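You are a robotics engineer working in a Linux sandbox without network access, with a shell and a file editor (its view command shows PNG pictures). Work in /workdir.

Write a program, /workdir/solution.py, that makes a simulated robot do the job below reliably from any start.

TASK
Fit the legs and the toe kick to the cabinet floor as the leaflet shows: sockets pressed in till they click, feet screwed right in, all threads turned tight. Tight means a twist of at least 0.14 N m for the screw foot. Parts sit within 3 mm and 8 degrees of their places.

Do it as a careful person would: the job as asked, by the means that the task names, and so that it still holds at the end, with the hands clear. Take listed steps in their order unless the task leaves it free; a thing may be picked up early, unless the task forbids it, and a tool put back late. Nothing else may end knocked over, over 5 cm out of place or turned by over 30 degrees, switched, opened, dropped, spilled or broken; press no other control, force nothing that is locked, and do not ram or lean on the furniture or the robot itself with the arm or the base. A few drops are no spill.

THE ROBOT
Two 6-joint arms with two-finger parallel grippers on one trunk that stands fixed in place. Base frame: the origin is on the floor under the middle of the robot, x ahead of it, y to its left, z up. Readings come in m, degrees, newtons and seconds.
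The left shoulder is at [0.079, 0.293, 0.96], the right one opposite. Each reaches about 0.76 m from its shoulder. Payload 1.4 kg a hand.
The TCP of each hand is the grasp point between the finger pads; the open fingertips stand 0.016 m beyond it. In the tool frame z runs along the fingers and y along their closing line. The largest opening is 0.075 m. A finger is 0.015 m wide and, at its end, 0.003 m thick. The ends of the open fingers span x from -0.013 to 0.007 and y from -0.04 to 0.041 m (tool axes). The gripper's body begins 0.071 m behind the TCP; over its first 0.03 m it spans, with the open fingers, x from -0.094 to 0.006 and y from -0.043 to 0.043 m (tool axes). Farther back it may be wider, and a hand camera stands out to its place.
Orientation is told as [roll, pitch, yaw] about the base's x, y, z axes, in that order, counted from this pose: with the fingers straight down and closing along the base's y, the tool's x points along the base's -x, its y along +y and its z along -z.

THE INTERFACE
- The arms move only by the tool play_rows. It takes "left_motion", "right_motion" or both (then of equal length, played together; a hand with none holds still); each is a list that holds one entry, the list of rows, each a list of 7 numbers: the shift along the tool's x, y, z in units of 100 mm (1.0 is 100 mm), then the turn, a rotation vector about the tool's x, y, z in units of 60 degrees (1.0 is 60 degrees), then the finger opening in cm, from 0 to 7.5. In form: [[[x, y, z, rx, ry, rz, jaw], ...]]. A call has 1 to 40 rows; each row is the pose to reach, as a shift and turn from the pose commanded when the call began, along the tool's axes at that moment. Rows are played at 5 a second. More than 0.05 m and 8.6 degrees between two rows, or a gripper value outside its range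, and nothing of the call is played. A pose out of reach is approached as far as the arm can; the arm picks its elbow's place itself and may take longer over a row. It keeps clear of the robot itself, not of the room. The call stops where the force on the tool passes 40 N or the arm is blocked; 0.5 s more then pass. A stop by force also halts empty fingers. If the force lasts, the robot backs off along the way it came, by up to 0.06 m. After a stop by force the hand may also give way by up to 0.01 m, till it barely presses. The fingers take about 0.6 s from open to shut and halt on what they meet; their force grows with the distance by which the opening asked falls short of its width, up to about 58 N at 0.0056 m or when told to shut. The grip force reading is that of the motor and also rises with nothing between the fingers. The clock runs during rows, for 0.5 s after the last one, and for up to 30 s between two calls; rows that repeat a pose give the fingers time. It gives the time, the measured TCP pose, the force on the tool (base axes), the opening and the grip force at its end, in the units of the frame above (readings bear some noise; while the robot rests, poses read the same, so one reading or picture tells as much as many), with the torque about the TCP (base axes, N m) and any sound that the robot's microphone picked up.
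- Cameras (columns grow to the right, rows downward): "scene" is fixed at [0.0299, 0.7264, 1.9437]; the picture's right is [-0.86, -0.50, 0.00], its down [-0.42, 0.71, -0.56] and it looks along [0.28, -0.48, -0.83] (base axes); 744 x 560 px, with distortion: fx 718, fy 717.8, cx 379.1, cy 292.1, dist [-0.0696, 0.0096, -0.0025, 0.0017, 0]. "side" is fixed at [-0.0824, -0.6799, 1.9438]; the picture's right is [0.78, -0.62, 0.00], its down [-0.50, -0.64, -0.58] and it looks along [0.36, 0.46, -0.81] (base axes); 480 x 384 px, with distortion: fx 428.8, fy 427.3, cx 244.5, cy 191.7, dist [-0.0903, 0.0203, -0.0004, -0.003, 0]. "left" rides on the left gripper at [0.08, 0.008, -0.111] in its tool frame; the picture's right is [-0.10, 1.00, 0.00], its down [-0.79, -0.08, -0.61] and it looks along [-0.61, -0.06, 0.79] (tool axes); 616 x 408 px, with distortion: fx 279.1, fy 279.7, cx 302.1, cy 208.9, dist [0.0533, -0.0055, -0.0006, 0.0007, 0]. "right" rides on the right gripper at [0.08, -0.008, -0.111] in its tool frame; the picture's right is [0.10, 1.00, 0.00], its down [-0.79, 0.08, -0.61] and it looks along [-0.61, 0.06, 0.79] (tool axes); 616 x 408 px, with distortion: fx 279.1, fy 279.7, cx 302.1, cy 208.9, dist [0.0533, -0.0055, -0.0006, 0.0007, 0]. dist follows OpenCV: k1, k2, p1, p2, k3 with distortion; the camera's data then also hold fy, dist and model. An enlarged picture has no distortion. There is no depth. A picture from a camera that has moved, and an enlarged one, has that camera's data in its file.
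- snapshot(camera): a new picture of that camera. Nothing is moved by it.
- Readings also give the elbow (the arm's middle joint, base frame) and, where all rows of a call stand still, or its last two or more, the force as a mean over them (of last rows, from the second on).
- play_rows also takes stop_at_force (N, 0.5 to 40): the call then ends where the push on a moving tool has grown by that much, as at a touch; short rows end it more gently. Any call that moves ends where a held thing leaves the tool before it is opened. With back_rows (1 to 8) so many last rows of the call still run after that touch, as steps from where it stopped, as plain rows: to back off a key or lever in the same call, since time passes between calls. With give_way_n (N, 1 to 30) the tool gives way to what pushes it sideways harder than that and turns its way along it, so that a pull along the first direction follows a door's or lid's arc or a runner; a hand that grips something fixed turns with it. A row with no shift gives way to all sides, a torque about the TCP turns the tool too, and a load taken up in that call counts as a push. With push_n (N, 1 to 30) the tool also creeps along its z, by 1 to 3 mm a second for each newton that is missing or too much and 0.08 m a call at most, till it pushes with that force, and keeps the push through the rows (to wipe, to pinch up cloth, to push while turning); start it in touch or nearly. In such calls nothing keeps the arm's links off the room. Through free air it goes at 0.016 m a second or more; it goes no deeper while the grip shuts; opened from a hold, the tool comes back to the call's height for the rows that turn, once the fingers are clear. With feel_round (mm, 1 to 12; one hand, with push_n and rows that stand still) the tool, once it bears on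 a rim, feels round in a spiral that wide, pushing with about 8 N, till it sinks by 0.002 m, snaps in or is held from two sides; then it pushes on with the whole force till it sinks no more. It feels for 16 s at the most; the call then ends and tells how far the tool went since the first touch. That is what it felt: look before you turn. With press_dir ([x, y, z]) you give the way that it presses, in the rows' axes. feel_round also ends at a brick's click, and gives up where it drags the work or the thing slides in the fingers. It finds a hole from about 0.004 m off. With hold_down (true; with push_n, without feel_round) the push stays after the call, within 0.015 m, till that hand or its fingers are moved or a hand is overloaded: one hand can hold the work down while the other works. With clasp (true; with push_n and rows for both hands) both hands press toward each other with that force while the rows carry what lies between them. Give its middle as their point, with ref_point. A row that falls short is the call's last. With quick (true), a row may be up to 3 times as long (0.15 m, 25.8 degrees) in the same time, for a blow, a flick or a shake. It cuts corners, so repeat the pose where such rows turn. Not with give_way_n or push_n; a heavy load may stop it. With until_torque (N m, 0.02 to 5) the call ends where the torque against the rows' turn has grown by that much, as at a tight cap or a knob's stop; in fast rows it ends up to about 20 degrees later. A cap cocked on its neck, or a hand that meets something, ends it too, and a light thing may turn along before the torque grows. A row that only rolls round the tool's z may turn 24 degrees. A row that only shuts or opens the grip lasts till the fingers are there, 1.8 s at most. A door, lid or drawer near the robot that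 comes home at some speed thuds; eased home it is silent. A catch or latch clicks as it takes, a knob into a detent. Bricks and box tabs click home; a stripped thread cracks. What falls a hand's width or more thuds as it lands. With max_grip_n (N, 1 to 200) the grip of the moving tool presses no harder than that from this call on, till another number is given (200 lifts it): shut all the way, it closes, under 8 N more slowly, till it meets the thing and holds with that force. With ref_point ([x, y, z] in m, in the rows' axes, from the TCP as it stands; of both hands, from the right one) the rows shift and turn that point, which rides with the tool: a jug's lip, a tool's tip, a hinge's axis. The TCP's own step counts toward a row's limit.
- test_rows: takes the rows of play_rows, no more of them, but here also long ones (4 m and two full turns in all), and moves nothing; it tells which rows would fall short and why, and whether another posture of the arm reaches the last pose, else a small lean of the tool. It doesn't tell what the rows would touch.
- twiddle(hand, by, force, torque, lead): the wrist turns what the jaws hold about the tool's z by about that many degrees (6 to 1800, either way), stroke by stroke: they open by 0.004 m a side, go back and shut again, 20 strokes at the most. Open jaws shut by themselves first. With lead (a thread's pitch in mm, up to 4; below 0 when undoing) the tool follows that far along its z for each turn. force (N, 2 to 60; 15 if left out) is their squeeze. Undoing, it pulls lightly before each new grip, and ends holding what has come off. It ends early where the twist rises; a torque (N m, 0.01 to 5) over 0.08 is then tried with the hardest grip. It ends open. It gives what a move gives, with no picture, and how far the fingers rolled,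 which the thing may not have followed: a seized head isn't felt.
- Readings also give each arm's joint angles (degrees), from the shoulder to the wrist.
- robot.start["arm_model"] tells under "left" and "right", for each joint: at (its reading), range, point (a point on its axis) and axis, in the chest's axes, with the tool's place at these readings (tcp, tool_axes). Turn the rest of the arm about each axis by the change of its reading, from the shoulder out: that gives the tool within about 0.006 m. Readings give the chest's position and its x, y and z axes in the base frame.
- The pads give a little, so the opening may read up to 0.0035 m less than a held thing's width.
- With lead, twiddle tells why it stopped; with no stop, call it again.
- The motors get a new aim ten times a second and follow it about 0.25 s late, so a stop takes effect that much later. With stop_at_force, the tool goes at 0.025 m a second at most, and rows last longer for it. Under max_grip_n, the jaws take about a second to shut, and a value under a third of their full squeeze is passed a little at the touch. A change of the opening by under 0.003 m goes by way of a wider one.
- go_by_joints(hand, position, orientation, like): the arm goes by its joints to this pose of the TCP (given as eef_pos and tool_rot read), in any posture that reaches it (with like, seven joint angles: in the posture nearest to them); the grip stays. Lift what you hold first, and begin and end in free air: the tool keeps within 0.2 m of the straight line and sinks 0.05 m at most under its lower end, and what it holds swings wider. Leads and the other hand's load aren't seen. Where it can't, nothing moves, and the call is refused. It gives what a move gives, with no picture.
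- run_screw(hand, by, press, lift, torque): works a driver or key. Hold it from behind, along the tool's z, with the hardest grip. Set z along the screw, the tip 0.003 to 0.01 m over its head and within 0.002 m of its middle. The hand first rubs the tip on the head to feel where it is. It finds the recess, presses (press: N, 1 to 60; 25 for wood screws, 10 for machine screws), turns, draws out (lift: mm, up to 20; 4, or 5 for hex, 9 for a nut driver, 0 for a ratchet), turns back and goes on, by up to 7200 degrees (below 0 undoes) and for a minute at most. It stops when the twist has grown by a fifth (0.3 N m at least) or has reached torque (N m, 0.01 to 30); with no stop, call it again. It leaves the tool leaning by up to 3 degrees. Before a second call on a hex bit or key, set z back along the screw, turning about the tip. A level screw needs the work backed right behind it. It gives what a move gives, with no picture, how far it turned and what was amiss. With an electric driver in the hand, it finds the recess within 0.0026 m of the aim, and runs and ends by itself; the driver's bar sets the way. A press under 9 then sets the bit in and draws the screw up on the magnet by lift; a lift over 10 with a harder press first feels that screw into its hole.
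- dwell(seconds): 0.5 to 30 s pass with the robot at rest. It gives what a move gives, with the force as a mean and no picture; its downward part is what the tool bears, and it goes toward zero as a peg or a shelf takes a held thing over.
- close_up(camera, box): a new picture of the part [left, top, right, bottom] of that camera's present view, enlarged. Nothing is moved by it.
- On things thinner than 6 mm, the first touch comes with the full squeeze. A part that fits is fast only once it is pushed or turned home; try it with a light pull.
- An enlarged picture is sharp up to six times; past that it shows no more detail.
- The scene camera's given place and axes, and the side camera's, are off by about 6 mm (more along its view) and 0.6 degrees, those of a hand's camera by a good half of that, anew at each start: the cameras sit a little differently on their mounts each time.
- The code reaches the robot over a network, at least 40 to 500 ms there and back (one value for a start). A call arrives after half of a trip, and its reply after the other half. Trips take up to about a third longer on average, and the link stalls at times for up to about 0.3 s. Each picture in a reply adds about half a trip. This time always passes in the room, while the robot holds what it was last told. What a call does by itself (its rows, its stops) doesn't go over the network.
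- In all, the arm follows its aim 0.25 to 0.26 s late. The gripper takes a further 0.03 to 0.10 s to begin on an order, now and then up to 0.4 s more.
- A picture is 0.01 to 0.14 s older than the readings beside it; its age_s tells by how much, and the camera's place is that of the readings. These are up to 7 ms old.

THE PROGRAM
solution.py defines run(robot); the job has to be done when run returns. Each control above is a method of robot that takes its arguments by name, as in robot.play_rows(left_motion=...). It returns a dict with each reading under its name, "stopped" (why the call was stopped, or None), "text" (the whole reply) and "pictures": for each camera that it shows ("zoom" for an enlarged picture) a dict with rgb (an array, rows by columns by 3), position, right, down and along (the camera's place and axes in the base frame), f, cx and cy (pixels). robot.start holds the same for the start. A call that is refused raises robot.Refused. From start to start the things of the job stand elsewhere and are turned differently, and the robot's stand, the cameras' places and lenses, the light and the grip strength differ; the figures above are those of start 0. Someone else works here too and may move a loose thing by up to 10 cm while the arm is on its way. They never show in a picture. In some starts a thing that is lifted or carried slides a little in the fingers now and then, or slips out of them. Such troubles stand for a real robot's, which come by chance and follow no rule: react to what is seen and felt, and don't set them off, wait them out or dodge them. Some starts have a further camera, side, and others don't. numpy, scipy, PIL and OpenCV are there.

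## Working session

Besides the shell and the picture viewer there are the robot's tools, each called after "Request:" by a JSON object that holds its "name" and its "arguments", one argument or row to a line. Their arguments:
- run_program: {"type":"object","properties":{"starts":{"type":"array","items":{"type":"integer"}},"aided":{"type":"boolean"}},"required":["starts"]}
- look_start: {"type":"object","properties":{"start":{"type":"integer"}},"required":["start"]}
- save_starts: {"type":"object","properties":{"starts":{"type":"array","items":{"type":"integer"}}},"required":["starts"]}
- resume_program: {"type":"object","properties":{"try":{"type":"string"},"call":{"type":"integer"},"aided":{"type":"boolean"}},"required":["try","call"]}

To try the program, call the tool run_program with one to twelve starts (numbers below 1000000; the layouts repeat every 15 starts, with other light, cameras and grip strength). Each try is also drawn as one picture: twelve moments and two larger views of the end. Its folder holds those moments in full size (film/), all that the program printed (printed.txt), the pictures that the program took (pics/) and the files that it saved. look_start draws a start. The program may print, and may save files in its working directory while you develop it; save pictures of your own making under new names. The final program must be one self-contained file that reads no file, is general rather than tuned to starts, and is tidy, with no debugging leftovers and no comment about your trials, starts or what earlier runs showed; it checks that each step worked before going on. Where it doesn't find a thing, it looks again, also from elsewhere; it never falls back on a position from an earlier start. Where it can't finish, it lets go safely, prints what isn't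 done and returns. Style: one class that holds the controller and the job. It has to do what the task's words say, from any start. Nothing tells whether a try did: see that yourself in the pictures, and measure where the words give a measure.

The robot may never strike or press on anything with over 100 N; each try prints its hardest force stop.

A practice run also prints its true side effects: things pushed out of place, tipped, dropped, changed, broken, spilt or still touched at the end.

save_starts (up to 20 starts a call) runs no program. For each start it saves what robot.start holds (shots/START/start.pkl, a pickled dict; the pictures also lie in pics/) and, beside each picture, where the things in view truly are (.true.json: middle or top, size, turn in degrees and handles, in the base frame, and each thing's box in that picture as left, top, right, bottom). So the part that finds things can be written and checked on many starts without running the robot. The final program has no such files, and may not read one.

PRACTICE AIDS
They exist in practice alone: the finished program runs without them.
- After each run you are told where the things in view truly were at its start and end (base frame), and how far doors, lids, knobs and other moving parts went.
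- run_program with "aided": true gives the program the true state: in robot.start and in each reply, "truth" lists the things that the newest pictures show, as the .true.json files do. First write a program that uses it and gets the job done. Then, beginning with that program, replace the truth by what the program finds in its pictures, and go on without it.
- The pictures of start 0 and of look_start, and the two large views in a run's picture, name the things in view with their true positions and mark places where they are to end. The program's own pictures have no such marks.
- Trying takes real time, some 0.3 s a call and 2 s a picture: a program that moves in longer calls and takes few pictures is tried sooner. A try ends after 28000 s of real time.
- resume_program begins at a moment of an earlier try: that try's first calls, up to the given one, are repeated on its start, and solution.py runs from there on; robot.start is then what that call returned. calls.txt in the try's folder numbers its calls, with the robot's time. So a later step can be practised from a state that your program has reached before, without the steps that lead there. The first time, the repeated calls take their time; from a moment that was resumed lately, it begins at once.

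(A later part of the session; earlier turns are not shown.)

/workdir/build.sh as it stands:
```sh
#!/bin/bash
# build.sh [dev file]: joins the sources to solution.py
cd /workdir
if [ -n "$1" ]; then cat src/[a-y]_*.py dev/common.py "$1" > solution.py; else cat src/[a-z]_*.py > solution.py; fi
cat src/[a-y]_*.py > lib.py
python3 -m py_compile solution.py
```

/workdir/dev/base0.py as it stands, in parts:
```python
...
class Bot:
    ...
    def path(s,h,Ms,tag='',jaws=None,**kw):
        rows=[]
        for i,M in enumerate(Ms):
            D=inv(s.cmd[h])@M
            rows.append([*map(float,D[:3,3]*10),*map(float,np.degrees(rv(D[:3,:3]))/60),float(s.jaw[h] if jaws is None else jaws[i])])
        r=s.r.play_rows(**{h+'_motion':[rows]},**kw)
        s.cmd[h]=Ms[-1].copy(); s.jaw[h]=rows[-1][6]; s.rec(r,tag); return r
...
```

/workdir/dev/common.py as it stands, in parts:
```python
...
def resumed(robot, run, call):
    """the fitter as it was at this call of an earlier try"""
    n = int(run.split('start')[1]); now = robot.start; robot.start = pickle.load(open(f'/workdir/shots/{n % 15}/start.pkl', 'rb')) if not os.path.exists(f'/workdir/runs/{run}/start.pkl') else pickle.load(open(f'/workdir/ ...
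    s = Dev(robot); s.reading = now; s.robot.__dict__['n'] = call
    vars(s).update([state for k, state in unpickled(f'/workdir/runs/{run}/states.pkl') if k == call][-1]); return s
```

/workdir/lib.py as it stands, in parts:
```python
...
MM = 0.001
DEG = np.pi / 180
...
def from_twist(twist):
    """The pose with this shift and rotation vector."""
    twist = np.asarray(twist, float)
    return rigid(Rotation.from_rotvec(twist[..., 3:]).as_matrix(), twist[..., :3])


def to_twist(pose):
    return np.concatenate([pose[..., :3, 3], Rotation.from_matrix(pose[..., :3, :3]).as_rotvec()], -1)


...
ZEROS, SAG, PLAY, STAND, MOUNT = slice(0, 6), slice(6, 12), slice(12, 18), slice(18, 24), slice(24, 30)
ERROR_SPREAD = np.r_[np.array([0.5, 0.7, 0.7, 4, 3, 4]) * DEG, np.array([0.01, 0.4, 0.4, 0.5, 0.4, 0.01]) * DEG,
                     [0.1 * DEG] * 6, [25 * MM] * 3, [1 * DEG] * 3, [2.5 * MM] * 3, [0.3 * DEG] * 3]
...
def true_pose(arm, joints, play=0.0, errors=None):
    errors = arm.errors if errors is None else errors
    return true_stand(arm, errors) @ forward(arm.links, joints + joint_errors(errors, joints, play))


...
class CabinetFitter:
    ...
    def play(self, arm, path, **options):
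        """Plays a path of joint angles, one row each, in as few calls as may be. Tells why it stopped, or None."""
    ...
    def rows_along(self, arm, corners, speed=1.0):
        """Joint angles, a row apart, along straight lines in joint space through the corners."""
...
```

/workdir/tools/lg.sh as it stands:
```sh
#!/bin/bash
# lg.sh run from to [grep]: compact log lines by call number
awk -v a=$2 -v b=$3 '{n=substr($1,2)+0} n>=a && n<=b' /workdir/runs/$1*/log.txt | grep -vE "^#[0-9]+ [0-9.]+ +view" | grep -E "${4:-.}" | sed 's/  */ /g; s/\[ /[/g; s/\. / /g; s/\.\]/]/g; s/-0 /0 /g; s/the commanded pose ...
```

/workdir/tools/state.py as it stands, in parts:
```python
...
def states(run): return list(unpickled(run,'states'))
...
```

View /tmp/a.png

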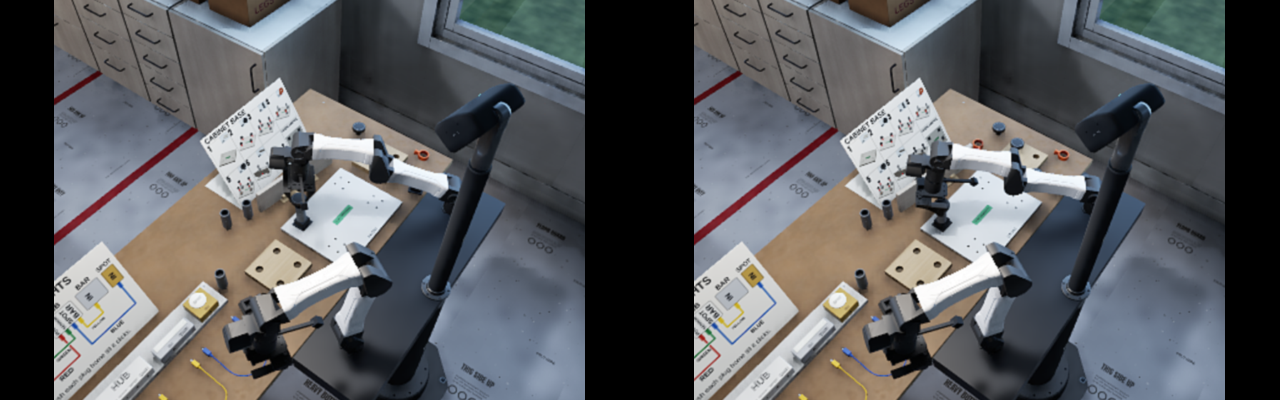

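```bash
cd /workdir; grep -n "STEP" runs/016_start2/log.txt | head; cat > dev/e9.py <<'E'
def run(robot):
    s = resumed(robot, '016_start2', 116)
    arm = s.arms[1]
    def show(tag):
        R = s.reading; print(tag, 'sent', (arm.sent / DEG).round(1), 'read', R['right_joint angles'], 'F', R['right_force'], 'T', R['right_torque'], R['stopped'], [k for k in R if 'reach' in k])
    show('start')
    q0 = arm.aim.copy()
    s.play(arm, s.rows_along(arm, [arm.aim, np.array([20, 25, 60, 70, 0, 0]) * DEG])); show('up')
    for q4 in (74, 77, 80, 83, 86, 80, 70):
        q = np.array([20, 25, 60, q4, 0, 0]) * DEG; s.play(arm, np.array([q, q, q])); show(q4)
    s.play(arm, s.rows_along(arm, [arm.aim, np.array([-10, 40, 34, 70, 0, 0]) * DEG])); show('out')
    for q4 in (74, 77, 80, 83, 86, 80, 70):
        q = np.array([-10, 40, 34, q4, 0, 0]) * DEG; s.play(arm, np.array([q, q, q])); show(q4)
    s.play(arm, s.rows_along(arm, [arm.aim, np.array([37, 40, 34, 70, 0, 0]) * DEG])); show('across')
    for q2 in (45, 50, 54):
      for q4 in (74, 80, 86, 70):
        q = np.array([37, q2, 34, q4, 0, 0]) * DEG; s.play(arm, np.array([q, q, q])); show(q4)
E
./build.sh dev/e9.py
```

```text
54:#50 58.2 STEP leg real 136 cpu 26
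86:#71 108.3 STEP leg real 207 cpu 27
116:#91 135.0 STEP leg real 262 cpu 29
154:#116 171.5 STEP leg real 328 cpu 31
218:#173 262.5 STEP leg real 501 cpu 36
238:#187 279.9 STEP leg real 536 cpu 42
258:#201 296.7 STEP leg real 570 cpu 47
```

Request:
{"name": "resume_program", "arguments": {
  "try": "016_start2",
  "call": 116,
  "aided": true
}}

```text
start 2: the program ran to its end; ended at 211 s after 29 calls; force stops 0; side effects: none; picture: runs/017_start2/film.png
truly, at the start (base frame, m): leg tube middle [0.651, 0.087, 0.785], turned 50.0 degrees; leg tube middle [0.529, 0.349, 0.785], turned 47.0 degrees; leg tube middle [0.253, 0.206, 0.785], turned -112.0 degrees; leg tube middle [0.682, 0.164, 0.785], turned -117.0 degrees; toe kick clip middle [0.603, -0.398, 0.749], turned -136.0 degrees; toe kick clip middle [0.31, -0.559, 0.749], turned 91.0 degrees; toe kick middle [0.611, -0.134, 0.796], turned -100.0 degrees; leg socket middle [0.238, -0.392, 0.758], turned 20.0 degrees; screw foot middle [0.583, -0.512, 0.761], turned 40.0 degrees; leg socket middle [0.286, 0.134, 0.758], turned -112.0 degrees; screw foot middle [0.326, -0.385, 0.761], turned -137.0 degrees; leg socket middle [0.28, -0.475, 0.758], turned -90.0 degrees; screw foot middle [0.44, -0.556, 0.761], turned 76.0 degrees; leg socket middle [0.411, 0.355, 0.758], turned 67.0 degrees; screw foot middle [0.47, -0.475, 0.767], turned -90.0 degrees; holder block middle [0.425, 0.19, 0.752], turned -90.0 degrees
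truly, at the end (base frame, m): leg tube middle [0.651, 0.087, 0.785], turned 50.0 degrees; leg tube middle [0.529, 0.349, 0.785], turned 47.0 degrees; leg tube middle [0.472, 0.0, 0.811], turned -180.0 degrees; leg tube middle [0.682, 0.164, 0.785], turned -117.0 degrees; toe kick clip middle [0.603, -0.398, 0.749], turned -136.0 degrees; toe kick clip middle [0.31, -0.559, 0.749], turned 91.0 degrees; toe kick middle [0.611, -0.134, 0.796], turned -100.0 degrees; leg socket middle [0.238, -0.392, 0.758], turned 20.0 degrees; screw foot middle [0.583, -0.512, 0.761], turned 40.0 degrees; leg socket middle [0.286, 0.134, 0.758], turned -112.0 degrees; screw foot middle [0.326, -0.385, 0.761], turned -137.0 degrees; leg socket middle [0.473, 0.0, 0.768], turned -90.0 degrees; screw foot middle [0.471, 0.0, 0.872], turned 165.0 degrees; leg socket middle [0.411, 0.355, 0.758], turned 67.0 degrees; screw foot middle [0.47, -0.475, 0.767], turned -90.0 degrees; cabinet floor middle [0.383, -0.12, 0.749], turned -90.0 degrees
[]
80 sent [-10.   39.9  34.4  79.5  -0.1  -0.1] read [-9.8, 40.0, 0.0, 34.9, 78.0, 90.0, -0.1] F [6.3, -1.3, 3.1] T [0.01, -0.05, -0.02] None []
83 sent [-10.   39.9  34.4  82.5  -0.1  -0.1] read [-9.8, 40.0, 0.0, 34.7, 78.2, 90.0, 0.0] F [1.5, -0.4, -0.1] T [-0.06, -0.34, 0.0] None []
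86 sent [-10.   39.9  34.4  85.5  -0.1  -0.1] read [-9.9, 39.8, 0.0, 34.7, 78.4, 89.9, 0.0] F [-1.9, 0.7, -3.5] T [-0.11, -0.53, 0.02] None []
80 sent [-10.   39.9  34.4  79.5  -0.1  -0.1] read [-9.9, 39.6, 0.0, 35.9, 78.2, 89.9, -0.1] F [-1.1, 0.6, -0.8] T [-0.02, -0.04, -0.01] None []
70 sent [-10.   39.9  34.4  69.5  -0.1  -0.1] read [-9.9, 39.1, 0.0, 36.3, 68.3, 89.9, -0.1] F [-1.9, 0.2, -0.8] T [0.01, -0.01, -0.01] None []
across sent [37.  39.9 34.4 69.5 -0.1 -0.1] read [37.0, 39.9, 0.0, 35.0, 69.1, 90.1, 0.4] F [-3.3, -1.7, -1.1] T [-0.01, 0.03, 0.04] None []
74 sent [37.  44.9 34.4 73.5 -0.1 -0.1] read [37.1, 44.3, 0.0, 35.4, 72.8, 90.1, 0.1] F [-7.2, -7.1, -5.5] T [0.07, -0.09, 0.04] None []
80 sent [37.  44.9 34.4 79.5 -0.1 -0.1] read [37.0, 44.8, 0.0, 34.4, 78.2, 89.9, -0.1] F [-2.7, -2.5, -2.2] T [0.08, -0.1, -0.01] None []
86 sent [37.  44.9 34.4 85.5 -0.1 -0.1] read [36.9, 45.0, 0.0, 34.5, 78.9, 89.7, -0.2] F [-1.7, -0.9, -3.0] T [0.34, -0.39, -0.04] None []
70 sent [37.  44.9 34.4 69.5 -0.1 -0.1] read [36.9, 45.7, 0.0, 32.4, 70.3, 90.0, 0.0] F [-4.7, -3.2, -2.8] T [-0.01, -0.04, 0.0] None []
74 sent [37.  49.9 34.4 73.5 -0.1 -0.1] read [37.0, 49.8, 0.0, 34.6, 72.9, 89.9, 0.0] F [-2.0, -1.8, -1.2] T [0.02, -0.03, 0.01] None []
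80 sent [37.  49.9 34.4 79.5 -0.1 -0.1] read [37.0, 50.1, 0.0, 34.3, 77.5, 89.8, -0.1] F [-2.1, -0.9, -2.1] T [0.11, -0.14, 0.0] None []
86 sent [37.  49.9 34.4 85.5 -0.1 -0.1] read [36.9, 50.4, 0.0, 34.2, 78.1, 89.6, -0.2] F [0.1, 0.5, -2.0] T [0.35, -0.46, 0.04] None []
70 sent [37.  49.9 34.4 69.5 -0.1 -0.1] read [37.0, 50.3, 0.0, 34.1, 69.6, 90.1, 0.1] F [-4.3, -3.6, -2.6] T [0.03, -0.03, -0.02] None []
74 sent [37.  53.9 34.4 73.5 -0.1 -0.1] read [37.0, 54.2, 0.0, 34.8, 73.1, 89.9, 0.1] F [2.2, 1.3, 1.0] T [0.01, 0.01, 0.03] None []
80 sent [37.  53.9 34.4 79.5 -0.1 -0.1] read [37.0, 53.9, 0.0, 35.3, 77.3, 89.8, 0.0] F [-1.1, -0.1, -1.9] T [0.07, -0.1, 0.01] None []
86 sent [37.  53.9 34.4 85.5 -0.1 -0.1] read [37.0, 54.1, 0.0, 34.7, 77.7, 89.7, 0.0] F [0.7, 0.3, -1.6] T [0.33, -0.44, 0.02] None []
70 sent [37.  53.9 34.4 69.5 -0.1 -0.1] read [37.1, 53.7, 0.0, 34.5, 69.4, 90.2, 0.2] F [-1.9, -2.0, -1.2] T [0.04, -0.03, 0.0] None []
```

```bash
cd /workdir; cat runs/017_start2/printed.txt | head -14 | cut -c1-200; cat > tools/models.py <<'E'
import sys; sys.path.insert(0,'/workdir/tools')
from state import *
def solve(arm,spread):
    joints, play, seen, weights = (np.array(c) for c in zip(*arm.sightings))
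    def misses(x):
        e=x*spread; cams=true_pose(arm,joints,play,e)@arm.mount@from_twist(e[MOUNT])
        return np.r_[(weights@to_twist(seen@cams)[...,None]).ravel(),x]
    r=least_squares(misses,np.zeros(30),loss='soft_l1',f_scale=2.0); cov=np.linalg.inv(r.jac.T@r.jac)
    return r.x*spread, r.cost, (r.fun[:-30]**2).sum(), np.sqrt(np.diag(cov))*spread
np.set_printoptions(precision=1,suppress=True,linewidth=200)
if __name__=='__main__':
  for run in sorted(glob.glob('/workdir/runs/016_*')):
    run=run.split('/')[-1]; st=states(run)[-1][1]
    for arm in st['arms']:
        print(run,arm.name)
        for name,z,sh in (('now',None,None),('nobase',[3,5,5,8,4,4],3),('wide',[1,5,5,8,4,4],25)):
            s=ERROR_SPREAD.copy()
            if z: s[ZEROS]=np.array(z)*DEG; s[18:21]=sh*MM
            e,c,chi,sd=solve(arm,s); print('   %-7s cost %.1f chi %.0f'%(name,c,chi),e[ZEROS]/DEG,'sd',sd[1:4]/DEG,'sag',e[SAG][1:5]/DEG,e[18:21]*1000,e[21:24]/DEG)
E
export OMP_NUM_THREADS=1; timeout 500 python3 tools/models.py
```

```text
start sent [37.2 47.8 44.7 66.9 -2.9 -3.9] read [37.2, 47.3, 0.0, 45.3, 66.2, 87.3, -3.9] F [-2.8, -1.4, -1.0] T [0.02, -0.01, -0.02] None []
up sent [20.  24.9 60.4 69.5 -0.1 -0.1] read [20.2, 25.2, 0.0, 60.6, 69.6, 89.6, -0.3] F [7.5, 3.9, 4.2] T [-0.01, 0.08, -0.02] None []
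74 sent [20.  24.9 60.4 73.5 -0.1 -0.1] read [20.0, 25.1, 0.0, 60.7, 73.0, 89.7, -0.2] F [0.3, 1.0, 1.2] T [0.0, -0.03, -0.01] None []
77 sent [20.  24.9 60.4 76.5 -0.1 -0.1] read [20.2, 25.1, 0.0, 60.6, 76.0, 89.9, 0.0] F [1.4, 0.2, 0.2] T [0.02, -0.03, 0.01] None []
80 sent [20.  24.9 60.4 79.5 -0.1 -0.1] read [20.1, 25.1, 0.0, 60.5, 79.3, 89.9, -0.1] F [0.6, 0.4, 0.6] T [0.0, 0.0, 0.01] None []
83 sent [20.  24.9 60.4 82.5 -0.1 -0.1] read [20.1, 25.0, 0.0, 60.3, 82.4, 89.9, -0.1] F [1.3, 0.4, 0.1] T [0.05, -0.04, 0.01] None []
86 sent [20.  24.9 60.4 85.5 -0.1 -0.1] read [20.2, 25.1, 0.0, 60.0, 83.4, 90.0, 0.0] F [1.0, 0.5, -0.5] T [0.08, -0.17, 0.01] None []
80 sent [20.  24.9 60.4 79.5 -0.1 -0.1] read [20.0, 25.1, 0.0, 59.9, 80.0, 90.1, 0.0] F [-3.1, -0.2, -1.5] T [0.01, -0.02, 0.01] None []
70 sent [20.  24.9 60.4 69.5 -0.1 -0.1] read [19.9, 25.0, 0.0, 60.2, 70.0, 89.9, -0.1] F [0.4, -0.6, 0.0] T [-0.03, 0.04, -0.01] None []
out sent [-10.   39.9  34.4  69.5  -0.1  -0.1] read [-9.8, 40.8, 0.0, 35.4, 69.7, 90.1, -0.1] F [8.4, -1.8, 4.0] T [0.02, 0.12, 0.04] None []
74 sent [-10.   39.9  34.4  73.5  -0.1  -0.1] read [-9.8, 40.2, 0.0, 34.0, 73.3, 90.0, -0.2] F [1.9, -0.2, 1.4] T [-0.01, 0.02, 0.02] None []
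77 sent [-10.   39.9  34.4  76.5  -0.1  -0.1] read [-9.8, 40.3, 0.0, 33.8, 76.9, 90.2, -0.1] F [2.3, -0.2, 1.4] T [-0.02, 0.03, 0.02] None []
80 sent [-10.   39.9  34.4  79.5  -0.1  -0.1] read [-9.8, 40.0, 0.0, 34.9, 78.0, 90.0, -0.1] F [6.3, -1.3, 3.1] T [0.01, -0.05, -0.02] None []
83 sent [-10.   39.9  34.4  82.5  -0.1  -0.1] read [-9.8, 40.0, 0.0, 34.7, 78.2, 90.0, 0.0] F [1.5, -0.4, -0.1] T [-0.06, -0.34, 0.0] None []
016_start1 left
   now     cost 9.1 chi 11 [-0.1 -0.3 -0.1  2.5 -1.6 -1.8] sd [0.4 0.4 0.5] sag [0.2 0.1 0.5 0.1] [12.1  0.9 -5.1] [ 0.2 -0.1 -0.4]
   nobase  cost 14.1 chi 13 [-0.3 -0.4  0.2  2.1 -1.6 -1.7] sd [0.5 0.4 0.4] sag [0.1 0.1 0.4 0.1] [11.4  0.6 -2.2] [ 0.3 -0.  -0. ]
   wide    cost 8.7 chi 11 [-0.2 -0.5 -0.2  2.6 -1.6 -1.8] sd [0.5 0.5 0.6] sag [0.3 0.1 0.6 0.1] [12.2  0.8 -5.9] [ 0.3 -0.  -0.2]
016_start1 right
   now     cost 4.1 chi 5 [ 0.1 -0.   0.   1.9  1.   0.4] sd [0.4 0.5 0.5] sag [ 0.1 -0.1  0.2  0. ] [ 9.   1.1 -2.1] [-0.1 -0.1  0.2]
   nobase  cost 7.2 chi 5 [0.2 0.  0.2 1.7 1.  0.4] sd [0.4 0.5 0.5] sag [ 0.1 -0.   0.1  0. ] [ 8.7  1.2 -1.1] [-0.1 -0.1  0. ]
   wide    cost 4.0 chi 5 [ 0.1 -0.   0.1  1.9  1.   0.5] sd [0.4 0.8 0.8] sag [ 0.1 -0.1  0.2  0. ] [ 9.   1.1 -2.1] [-0.1 -0.1  0.1]
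016_start10 left
   now     cost 7.3 chi 10 [ 0.1  0.1 -0.1 -1.6  1.8  0.5] sd [0.4 0.5 0.5] sag [ 0.2 -0.   0.2 -0. ] [-0.1 -4.5 -1.4] [ 0.7 -0.3  0.6]
   nobase  cost 7.9 chi 11 [ 0.6  0.1 -0.1 -1.7  1.8  0.5] sd [0.5 0.5 0.5] sag [0.1 0.  0.2 0. ] [-0.  -4.1 -0.8] [ 0.7 -0.3  0.1]
   wide    cost 7.0 chi 10 [ 0.4  0.1 -0.2 -1.5  1.8  0.6] sd [0.5 0.7 0.7] sag [ 0.2 -0.   0.2 -0. ] [-0.2 -4.4 -1.8] [ 0.7 -0.3  0.4]
016_start10 right
   now     cost 10.1 chi 13 [ 0.1  0.3  0.4 -1.2  0.6 -0.1] sd [0.4 0.5 0.6] sag [ 0.1 -0.1  0.2  0.1] [ 6.9 -5.   0.4] [-0.5 -0.6  0.4]
   nobase  cost 12.7 chi 13 [ 0.4  0.4  0.6 -1.4  0.7 -0.3] sd [0.5 0.5 0.5] sag [ 0.1 -0.1  0.2  0.1] [ 6.4 -4.4  1.1] [-0.4 -0.7  0. ]
   wide    cost 9.6 chi 13 [ 0.2  0.4  0.9 -1.7  0.6 -0.1] sd [0.5 0.7 0.8] sag [ 0.1 -0.1  0.2  0.1] [ 7.1 -4.8  2.6] [-0.4 -0.7  0.2]
016_start12 left
   now     cost 11.1 chi 12 [-0.1  0.2 -0.2  3.5 -0.9 -1.4] sd [0.5 0.4 0.4] sag [ 0.2  0.3  0.6 -0.1] [12.7  1.8 -4.7] [ 0.4 -0.5 -0.4]
   nobase  cost 16.2 chi 12 [-0.3  0.6 -0.2  3.2 -0.9 -1.2] sd [0.7 0.4 0.3] sag [ 0.1  0.4  0.5 -0.1] [11.4  1.7 -2.4] [ 0.3 -0.6 -0. ]
   wide    cost 10.6 chi 12 [-0.2  0.4 -0.4  3.6 -0.9 -1.4] sd [0.7 0.4 0.4] sag [ 0.2  0.3  0.6 -0. ] [12.6  1.9 -5.1] [ 0.3 -0.6 -0.2]
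016_start12 right
   now     cost 9.0 chi 7 [-0.2 -0.2  0.6  0.8 -3.7  0.2] sd [0.4 0.5 0.5] sag [0.2 0.  0.2 0.1] [ 2.  -3.6 -0.5] [-0.5 -0.3 -0.9]
   nobase  cost 8.3 chi 6 [-1.1 -0.4  0.9  0.7 -3.7  0.1] sd [0.5 0.4 0.4] sag [0.2 0.  0.2 0. ] [ 1.9 -2.5  0.8] [-0.6 -0.1 -0.1]
   wide    cost 7.9 chi 7 [-0.6 -0.4  1.   0.5 -3.7  0.2] sd [0.5 0.6 0.6] sag [0.2 0.  0.1 0.1] [ 2.2 -3.2  1.6] [-0.6 -0.1 -0.6]
016_start2 left
   now     cost 17.0 chi 21 [-0.1 -0.1 -0.4  2.7 -0.6  0.9] sd [0.4 0.4 0.4] sag [ 0.4  0.2  0.7 -0.1] [18.4 12.6 -6.4] [ 0.8 -0.6 -0.2]
   nobase  cost 31.1 chi 23 [-0.1 -0.  -0.1  2.3 -0.7  1.1] sd [0.6 0.4 0.4] sag [ 0.3  0.3  0.6 -0.2] [16.8 11.6 -3.8] [ 0.8 -0.6 -0. ]
   wide    cost 16.6 chi 20 [-0.1 -0.1 -0.6  2.8 -0.6  0.9] sd [0.6 0.4 0.5] sag [ 0.4  0.2  0.7 -0.1] [18.5 12.6 -7.5] [ 0.8 -0.6 -0.1]
016_start2 right
   now     cost 12.4 chi 10 [ 0.   0.3  0.4  5.4 -0.3 -3.1] sd [0.3 0.5 0.6] sag [ 0.2 -0.   0.2  0.2] [30.6 14.1 -6.7] [-0.7 -0.9  0.1]
   nobase  cost 34.5 chi 11 [ 0.2  0.4  1.1  4.6 -0.3 -3.1] sd [0.4 0.6 0.7] sag [0.1 0.2 0.1 0.2] [30.7 13.9 -3.1] [-0.7 -1.   0. ]
   wide    cost 11.5 chi 9 [ 0.1  0.3  0.7  5.1 -0.3 -3.1] sd [0.4 0.8 0.9] sag [0.2 0.  0.2 0.2] [30.8 14.2 -5.3] [-0.6 -1.   0.1]
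016_start4 left
   now     cost 13.6 chi 24 [ 0.   0.1  0.4 -1.  -0.1 -1.2] sd [0.5 0.3 0.4] sag [0.2 0.2 0.5 0.1] [-8.8  0.9 -0. ] [ 0.6 -0.6  0.2]
   nobase  cost 16.3 chi 25 [ 0.1  0.1  0.6 -1.  -0.1 -1.3] sd [0.6 0.3 0.3] sag [0.2 0.2 0.5 0.1] [-8.2  1.   0. ] [ 0.5 -0.6  0. ]
   wide    cost 13.3 chi 24 [ 0.1  0.3  0.6 -1.1 -0.1 -1.2] sd [0.6 0.4 0.4] sag [0.1 0.2 0.4 0.1] [-8.9  0.9  0.8] [ 0.5 -0.7  0.1]
016_start4 right
   now     cost 10.7 chi 16 [ 0.  -0.   0.1  1.2  0.3 -1.2] sd [0.4 0.4 0.4] sag [0.3 0.1 0.5 0. ] [ 0.5  3.9 -0.1] [-0.6 -0.2  0.1]
   nobase  cost 11.4 chi 17 [ 0.1  0.   0.2  1.2  0.3 -1.2] sd [0.5 0.4 0.4] sag [0.3 0.1 0.5 0. ] [0.6 3.5 0.2] [-0.6 -0.2  0. ]
   wide    cost 10.7 chi 16 [ 0.1 -0.   0.2  1.1  0.3 -1.2] sd [0.5 0.5 0.5] sag [0.3 0.1 0.5 0. ] [0.5 3.9 0.3] [-0.6 -0.2  0.1]
016_start5 left
   now     cost 6.7 chi 8 [-0.   0.1  0.5 -0.6 -0.4 -2.3] sd [0.4 0.4 0.4] sag [0.2 0.1 0.5 0.1] [-3.1  9.  -0.7] [ 0.7 -0.7 -0.1]
   nobase  cost 9.8 chi 8 [-0.   0.   0.8 -0.7 -0.4 -2.2] sd [0.5 0.4 0.4] sag [0.3 0.1 0.5 0.1] [-3.1  8.4  0.2] [ 0.6 -0.7 -0. ]
   wide    cost 6.3 chi 8 [-0.   0.1  0.8 -0.8 -0.4 -2.3] sd [0.5 0.5 0.5] sag [0.2 0.1 0.4 0.1] [-3.1  9.   0.9] [ 0.6 -0.7 -0. ]
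016_start5 right
   now     cost 6.6 chi 9 [-0.   0.2  0.6 -0.2 -0.9 -3.2] sd [0.4 0.6 0.6] sag [ 0.2 -0.1  0.2 -0.1] [1.5 7.9 0.8] [-0.5 -0.5 -0.1]
   nobase  cost 8.6 chi 9 [ 0.   0.5  0.8 -0.4 -0.9 -3.1] sd [0.5 0.5 0.5] sag [ 0.1 -0.   0.1 -0.1] [1.6 7.1 1.2] [-0.4 -0.7  0. ]
   wide    cost 5.7 chi 8 [-0.   0.4  1.3 -0.9 -0.9 -3.2] sd [0.5 0.7 0.8] sag [ 0.1 -0.   0.1 -0. ] [1.8 8.2 4. ] [-0.5 -0.6 -0. ]
016_start8 left
   now     cost 5.3 chi 6 [ 0.  -0.1  0.5 -0.8 -0.7  0.7] sd [0.4 0.5 0.5] sag [ 0.2  0.   0.4 -0. ] [-6.8 11.8  1.5] [ 0.3 -0.2  0.1]
   nobase  cost 11.2 chi 6 [ 0.2 -0.3  0.8 -0.8 -0.7  0.8] sd [0.5 0.5 0.5] sag [ 0.3 -0.   0.5 -0. ] [-6.2 10.4  1.9] [ 0.3 -0.1  0. ]
   wide    cost 4.7 chi 5 [ 0.1 -0.1  1.  -1.3 -0.7  0.7] sd [0.5 0.7 0.7] sag [ 0.2  0.   0.3 -0. ] [-6.5 11.5  4.4] [ 0.3 -0.1  0.1]
016_start8 right
   now     cost 13.8 chi 12 [ 0.1 -0.   0.1  0.   1.2  0.6] sd [0.5 0.4 0.4] sag [ 0.2  0.2  0.5 -0.1] [-1.4 14.2 -1.4] [-0.7 -0.6  0.6]
   nobase  cost 19.5 chi 13 [ 0.7  0.   0.2 -0.1  1.2  0.7] sd [0.6 0.4 0.3] sag [ 0.1  0.2  0.4 -0.1] [-1.  13.3 -0.3] [-0.8 -0.5  0.1]
   wide    cost 13.6 chi 12 [ 0.4 -0.   0.2 -0.   1.2  0.6] sd [0.6 0.5 0.5] sag [ 0.2  0.2  0.5 -0.1] [-1.3 14.2 -1. ] [-0.7 -0.6  0.4]
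016_start9 left
   now     cost 10.2 chi 7 [-0.  -0.   0.7  1.2 -0.2  0.9] sd [0.4 0.4 0.4] sag [ 0.3  0.2  0.7 -0. ] [13.2 -1.9 -2.4] [ 0.7 -0.7 -0.2]
   nobase  cost 15.0 chi 8 [-0.2  0.1  1.   0.9 -0.2  1. ] sd [0.6 0.4 0.3] sag [ 0.2  0.2  0.6 -0. ] [12.5 -2.  -0. ] [ 0.6 -0.7 -0. ]
   wide    cost 9.5 chi 7 [-0.1 -0.1  1.   1.  -0.2  0.9] sd [0.6 0.5 0.5] sag [0.2 0.2 0.7 0. ] [13.2 -1.9 -0.7] [ 0.7 -0.7 -0.1]
016_start9 right
   now     cost 5.0 chi 5 [-0.1  0.2 -0.3 -2.2 -1.4  0.6] sd [0.4 0.5 0.5] sag [ 0.2  0.   0.2 -0. ] [-7.5 -3.  -2. ] [-0.9 -0.7 -0.5]
   nobase  cost 7.5 chi 5 [-0.6  0.2 -0.1 -2.3 -1.4  0.6] sd [0.5 0.4 0.4] sag [0.2 0.  0.2 0. ] [-7.3 -2.7 -1.1] [-0.8 -0.7 -0.1]
   wide    cost 4.6 chi 4 [-0.3  0.3 -0.5 -2.  -1.4  0.6] sd [0.5 0.6 0.6] sag [ 0.2  0.   0.3 -0. ] [-7.6 -3.2 -3. ] [-0.8 -0.8 -0.3]
```

```bash
cd /workdir; cat > /tmp/t.py <<'E'
import re,sys,glob,numpy as np
for fn in sorted(glob.glob('runs/016_*/log.txt')):
    if 'start2' in fn: continue
    for l in open(fn):
        m=re.search(r'^#(\d+) \S+ +([lr]) (\S+).* off \[([^\]]*)\] F \[([^\]]*)\] T \[([^\]]*)\].* q \[([^\]]*)\] e \[([^\]]*)\]',l)
        if m:
            q,e=(np.array(m.group(k).split(),float) for k in (7,8))
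            if q[3]+e[3]>79 and q[2]<42 or (abs(e[3])>2 and 'travel' in m.group(3)): print(fn[9:16],m.group(1),m.group(2),m.group(3),'q',q[1:4],'e',e[1:4],'F',*m.group(5).split(),'T',*m.group(6).split(),'off',*m.group(4).split()[:3])
E
python3 /tmp/t.py | cut -c1-190 | head -50
```

```text
start1/ 119 l travel<screw q [65. 20. 82.] e [ 2.04 -5.69  6.04] F -2.9 2. -2.2 T -0.15 -0.25 -0.03 off 11.1 -4.8 -6.
start1/ 122 l screw<next_step q [63. 27. 84.] e [-1.    1.35  1.14] F 3.8 -2.3 0.7 T -0.04 -0.09 0.04 off -1.7 3.2 3.3
start1/ 160 l screw<next_step q [67. 15. 84.] e [ 0.51 -2.65  3.98] F -0.2 0.3 -1.3 T -0.13 -0.18 -0.02 off -1.6 -2.2 -3.
start1/ 178 l screw<next_step q [68. 14. 85.] e [-1.21 -0.35  3.07] F 1. -1.2 -2.1 T -0.06 -0.2 -0.02 off 6.1 -0.4 -8.6
start1/ 181 l let_go<work q [67. 16. 85.] e [ 0.4  -2.84  2.37] F 0.2 0. -2.7 T 0.01 -0.06 0.02 off -1.4 2.4 -4.5
start1/ 182 l set_gap<let_go q [68. 14. 87.] e [-0.88 -0.45  0.45] F -0.2 0.3 -1.5 T -0.01 -0.04 -0.02 off -3.6 3.9 -6.2
start1/ 183 l let_go<work q [58. 30. 81.] e [-0.23 -0.67  0.23] F 6.4 -4.7 0.9 T -0.03 0.01 -0.02 off -4.7 4.5 -0.9
start8/ 143 l travel<screw q [63. 21. 88.] e [ 0.13  0.35 -0.2 ] F -6.6 1.6 0.2 T -0.02 -0.09 0.01 off 0.2 -0.2 2.3
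start8/ 184 l screw<next_step q [66. 16. 89.] e [-1.34  3.31 -1.7 ] F -1.3 0.5 -0.9 T -0.02 -0.02 -0.01 off 0.5 -2. 2.2
start8/ 204 l screw<next_step q [65. 18. 89.] e [-1.07  2.59 -1.46] F -4.3 2.4 -0.7 T 0. -0.08 -0.02 off 0.3 1.7 2.2
start9/ 119 r travel<take_aim q [56. 35. 82.] e [ 2.79 -5.11  2.81] F 10. 2.4 1.5 T -0.01 0.08 -0.04 off -1.8 -2.9 0.9
start9/ 121 r tap<feel_in q [59. 33. 81.] e [ 0.72 -0.7   0.27] F 8.1 2.1 1.9 T -0.01 0.05 -0.01 off 2. 0.1 2.3
start9/ 127 r move<release q [63. 17. 84.] e [ 3.94 -5.12  3.76] F -2.7 -0.6 -0.4 T 0.04 -0.06 0.01 off 4.7 1.4 10.3
start9/ 140 r travel<screw q [57. 33. 82.] e [-0.31  2.23 -1.35] F -6.4 -1.5 -1.6 T 0.02 0.01 0.07 off 1.3 0.2 7.
start9/ 181 r screw<next_step q [57. 35. 81.] e [0.25 0.16 0.11] F 3.1 -0.6 1.3 T 0.02 0.04 -0.04 off 0.3 -2. -3.7
start9/ 201 r screw<next_step q [57. 33. 82.] e [ 0.65 -0.21  0.65] F 5.6 0.6 1.5 T 0.02 0.01 0. off 1.5 4.2 1.9
```

```bash
cd /workdir; W=150 tools/lg.sh 016_start12 42 210 'STEP|RESULT|GRASP| tap |TROUB' | cut -c1-120 | head -70; W=200 tools/lg.sh 016_start9 116 130 | head -30; for n in 4 8 9 10 1 5 2; do echo $n $(grep -c "  tap tap" runs/016_start$n/log.txt); done
```

```text
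#53 63.8 STEP leg real 158 cpu 21
#56 87.0 GRASP right socket [-112 -230 22] pitch 10 joints [-7 28 120 21 4 3]
#66 100.8 tap tap [-1.9 -1.1 -5.6]
#69 104.1 RESULT push_home True
#69 104.1 RESULT feel_in True
#73 108.0 STEP leg real 221 cpu 22
#76 115.3 GRASP right tube [-105 468 58] pitch 65 joints [67 82 32 0 15 6]
#86 130.7 tap tap [1.8 0.3 0.1]
#88 133.7 tap tap [1.7 0.3 -0.1]
#90 136.4 tap tap [-0.8 0.8 -1.4]
#92 139.2 tap tap [-1.6 0.5 -1.6]
#94 142.0 tap tap [-0.6 0.9 -0.9]
#96 144.9 tap tap [2.3 0.6 -0.7]
#98 147.7 tap tap [0.9 -0.3 0.1]
#100 150.5 tap tap [0.6 -1.8 -0.7]
#102 153.3 tap tap [0 -1 -0.7]
#104 156.2 tap tap [-0.3 -0.5 -0.8]
#106 158.9 tap tap [-0.3 1.4 -1.1]
#108 161.7 tap tap [0.6 1.3 -0.8]
#108 161.7 RESULT feel_in False
#113 167.6 tap tap [1.4 1.2 0.5]
#115 170.3 tap tap [-1 1.1 -1.1]
#117 173.1 tap tap [-1 0.8 -1.3]
#119 175.8 tap tap [0.8 0.4 -0.9]
#121 178.6 tap tap [0.2 0.4 -1.3]
#123 181.4 tap tap [-0.6 -1.1 -0.5]
#125 184.4 tap tap [1 -0.5 -1.3]
#127 187.2 tap tap [0.1 -1.4 -1.3]
#129 189.9 tap tap [-0.4 -1.3 -1 ]
#131 192.8 tap tap [0.5 3.8 -0.7]
#133 195.6 tap tap [0.4 1.7 -1 ]
#135 198.3 tap tap [-1.7 1.3 -1.1]
#135 198.3 RESULT feel_in False
#140 204.3 tap tap [0.4 -1.3 0.3]
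#142 207.1 tap tap [0.5 0.1 -0.8]
#144 209.9 tap tap [-0.6 0.6 -0.9]
#146 212.7 tap tap [-1.3 1.6 -1.1]
#148 215.5 tap tap [-0.5 0.2 -1.1]
#150 218.2 tap tap [0.9 -0.2 -1.4]
#152 221.0 tap tap [-0.4 -1 -0.4]
#154 224.1 tap tap [1.2 -1.1 -0.3]
#156 226.8 tap tap [1.3 1 -1 ]
#158 229.7 tap tap [-0.5 1.2 -0.5]
#160 232.5 tap tap [-2 1 -1.5]
#162 235.3 tap tap [0 0.5 -1 ]
#162 235.3 RESULT feel_in False
#172 248.1 STEP leg real 519 cpu 25
#175 254.0 GRASP right tube [79 18 73] pitch 25 joints [24 56 57 42 11 18]
#186 267.8 tap tap [-0.9 0.3 -10.2]
#188 270.3 RESULT push_home True
#188 270.3 RESULT feel_in True
#192 274.0 STEP leg real 562 cpu 26
#195 280.5 GRASP right foot [-74 -441 33] pitch 20 joints [-35 40 99 21 1 -6]
#204 294.1 tap tap [-2.1 -0.5 -6 ]
#206 296.2 RESULT push_home True
#206 296.2 RESULT feel_in True
#210 300.2 STEP leg real 616 cpu 28
#116 213.0 r set_gap<close_on 1 tcp [43.8 -446.8 41.8] off [0.3 0.5 -0.5 0.2 0.3 0.1] F [-2.4 1.1 0 ] T [-0.02 -0.04 0 ] gap 52.0 55.1
#117 214.8 r move<fetch 5 load [44.9 -448.1 39.1] off [-1 1.5 -9.2 0.6 1.1 0 ] F [0.5 -0.2 -1 ] T [0.01 0 0.01] gap 52.0 55.0
#118 214.8 fit14 regard_load<fetch FOOT v[51] moved [1 1.6 0.2 -0.1 -0.4 0.1] at [45.9 -446.8 39.5 0 0.7 -0.4] score 0.88 n 173
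#119 218.8 r travel<take_aim 13 load [73.6 -122.8 141.5] off [-1.8 -2.9 0.9 0.2 -0.4 -0.2] F [10 2.4 1.5] T [-0.01 0.08 -0.04] gap 52.0 55.3
#120 218.8 fit15 regard_load<take_aim FOOT v[52] moved [-0.1 0 -0.1 -0.1 0.2 0.1] at [73.6 -122.2 141.2 -0.2 -0.2 44.9] score 0.79 n 178
#120 218.8 fit16 take_aim<deliver TUBE v[52] moved [-0.6 -0.6 0 -0.9 1 0 ] at [76.8 -121 24.5 -0.9 1 0.7] score 0.84 n 97
#121 221.0 r tap<feel_in 4 load [80.4 -119.5 121.8] off [2 0.1 2.3 -0.1 0.1 0.1] F [8.1 2.1 1.9] T [-0.01 0.05 -0.01] gap 52.0 55.2
#122 222.3 r tap<feel_in 3 load [77.6 -120.2 109.1] off [1.7 0 8.8 0.3 -0.5 -0.1] F [-9.9 -1.6 1.5] T [-0.04 -0.11 -0.08] gap 52.0 55.3
#122 222.3 tap tap [-0.8 -0.6 -6.4]
#123 223.5 r push_home<feel_in 2 load [77.7 -119.2 109.7] off [1.7 1.4 5.6 0.2 -0.3 -0.1] F [-8.1 -2.2 1.3] T [0.02 -0.07 0.1 ] gap 52.0 54.9
#124 224.7 r bear<push_home 2 load [77.4 -119.3 109.4] off [2.9 1.6 14 0.4 -1.2 0 ] F [-7.5 -1.5 2.9] T [0.03 -0.03 0.02] gap 52.0 55.0
#124 224.7 RESULT push_home True
#124 224.7 RESULT feel_in True
#125 225.7 r release<leave_on_leg 1 load [78.8 -118.5 110.5] off [1.6 0.2 1.2 -0.1 0.2 0 ] F [9 1.3 3.5] T [-0.04 0.01 0.02] gap 52.0 54.9
#126 226.9 r set_gap<release 1 tcp [76 -120.7 147.4] off [1.4 0.2 -0.9 0 0.1 0 ] F [1 0 0.4] T [-0.03 0.02 0.05] gap 72.1 0.1
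#127 229.0 r move<release 7 tcp [107 -113.2 203.1] off [4.7 1.4 10.3 0.4 -2.2 -0.1] F [-2.7 -0.6 -0.4] T [0.04 -0.06 0.01] gap 72.1 0.0
#128 229.0 fit17 leave_on_leg<deliver FOOT v[53] moved [-3.1 -0.4 -5.7 0.2 -1.6 -0.1] at [74.3 -119.7 105.3 -0.4 -1.6 44.8] score 0.41 n 162
#128 229.0 TROUBLE in next_step RuntimeError("the foot isn't seen on its leg") ['next_step:2070', 'next_step:1977', 'advance:1597', 'deliver:1621', 'leave_on_leg:1707']
#129 230.6 l renew_order<survey 0 tcp [-285.2 551.4 249.1] off [-0.5 -0.5 -0.1 -0.3 0.2 0.1] F [0 0.5 -0.5] T [0.02 -0.02 0.01] gap 75.0 0.0
#130 234.6 r travel<park 16 tcp [-291.8 -428.1 253.7] off [-0.5 0.9 -0.2 0.6 0.5 -0.1] F [1 0.7 -0.6] T [0.01 0.02 0 ] gap 72.1 0.1
4 6
8 16
9 3
10 4
1 4
5 3
2 7
```

```bash
cd /workdir; W=200 tools/lg.sh 016_start12 76 86 | cut -c1-200; W=200 tools/lg.sh 016_start12 109 113 'fit'; python3 tools/state.py 016_start9:17 016_start2:19 016_start12:9,10
```

```text
#76 115.3 r travel<go_over 2 tcp [-108 463.9 117 ] off [1 0.2 2.7 0 -0.2 -0.2] F [-1.7 -2.8 0.9] T [0.01 0 -0.01] gap 51.7 0.0
#76 115.3 GRASP right tube [-105 468 58] pitch 65 joints [67 82 32 0 15 6]
#77 116.4 r move<close_on 2 tcp [-107.7 464.4 105.6] off [1.3 0.7 4.8 0.2 -0.2 -0.2] F [2.8 5.9 0 ] T [-0.08 0.04 -0.03] gap 51.7 0.1
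#78 118.1 r move<close_on 5 tcp [-108.3 462.3 69.2] off [0.7 -1.4 -0.1 -0.1 -0.1 -0.3] F [-0.4 -0.1 0.8] T [-0.03 0.02 -0.03] gap 51.7 0.0
#79 119.1 r settle<close_on 1 tcp [-109.3 464.3 68.8] off [-0.4 0.5 -0.5 0.2 0.2 0.3] F [3.4 8.5 -2.1] T [-0.12 0.02 -0.04] gap 51.7 0.1
#80 120.2 r set_gap<close_on 1 tcp [-109.4 464.6 67.4] off [-0.4 0.8 -1.9 0.3 0.1 0.4] F [-1 -1.8 0.1] T [-0.01 -0.02 -0.05] gap 32.7 55.7
#81 121.9 r move<fetch 5 load [-108.4 463.2 31.5] off [-2.4 -2.8 -18.2 -1.2 0.8 0.4] F [-0.2 0.4 -1.9] T [0.02 -0.03 0 ] gap 32.7 56.1
#82 121.9 fit7 regard_load<fetch TUBE v[37] moved [-0.1 0.7 0.6 -0.6 0 7.7] at [-108.7 464.4 32.5 -1.7 1.2 30.6] score 0.72 n 119
#83 127.5 r travel<take_aim 23 load [72 -118.9 71 ] off [-2.2 1.1 0.1 0 0.7 0.1] F [-1.6 -0.4 1.1] T [0.01 0.02 -0.1 ] gap 32.7 55.9
#84 127.5 fit8 regard_load<take_aim TUBE v[38] moved [-0.1 -0.2 -0.1 -0.1 0.2 -0.7] at [72.2 -119 71.6 -0.1 0.9 -0.5] score 0.73 n 120
#84 127.5 fit9 take_aim<deliver SOCKET v[38] moved [4.2 1.5 0.1 0 0 0 ] at [79.2 -118.5 9.1 0 0 90 ] score 0.75 n 34
#85 129.4 r tap<feel_in 4 load [78.2 -118.2 48 ] off [-0.7 0.1 -1.9 0.2 0.2 -0.1] F [-2.9 -0.2 1.8] T [-0.02 0.09 -0.09] gap 32.7 56.0
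#86 130.7 r tap<feel_in 3 load [80.9 -118.2 46.1] off [17 1.7 29.9 0.4 -5.9 0.3] F [-0.3 -0.6 5.9] T [0.03 0.1 0.03] gap 32.7 56.8
#86 130.7 tap tap [1.8 0.3 0.1]
#111 164.3 fit10 regard_load<take_aim TUBE v[39] moved [0.3 0.1 0 0.1 -0.2 -0.5] at [72 -119.5 64.2 -0.1 0.8 -0.5] score 0.72 n 116
#111 164.3 fit11 take_aim<deliver SOCKET v[39] moved [3.9 1.5 0.1 0 0 -0.1] at [78.9 -118.5 9.1 0 0 89.9] score 0.67 n 79
```

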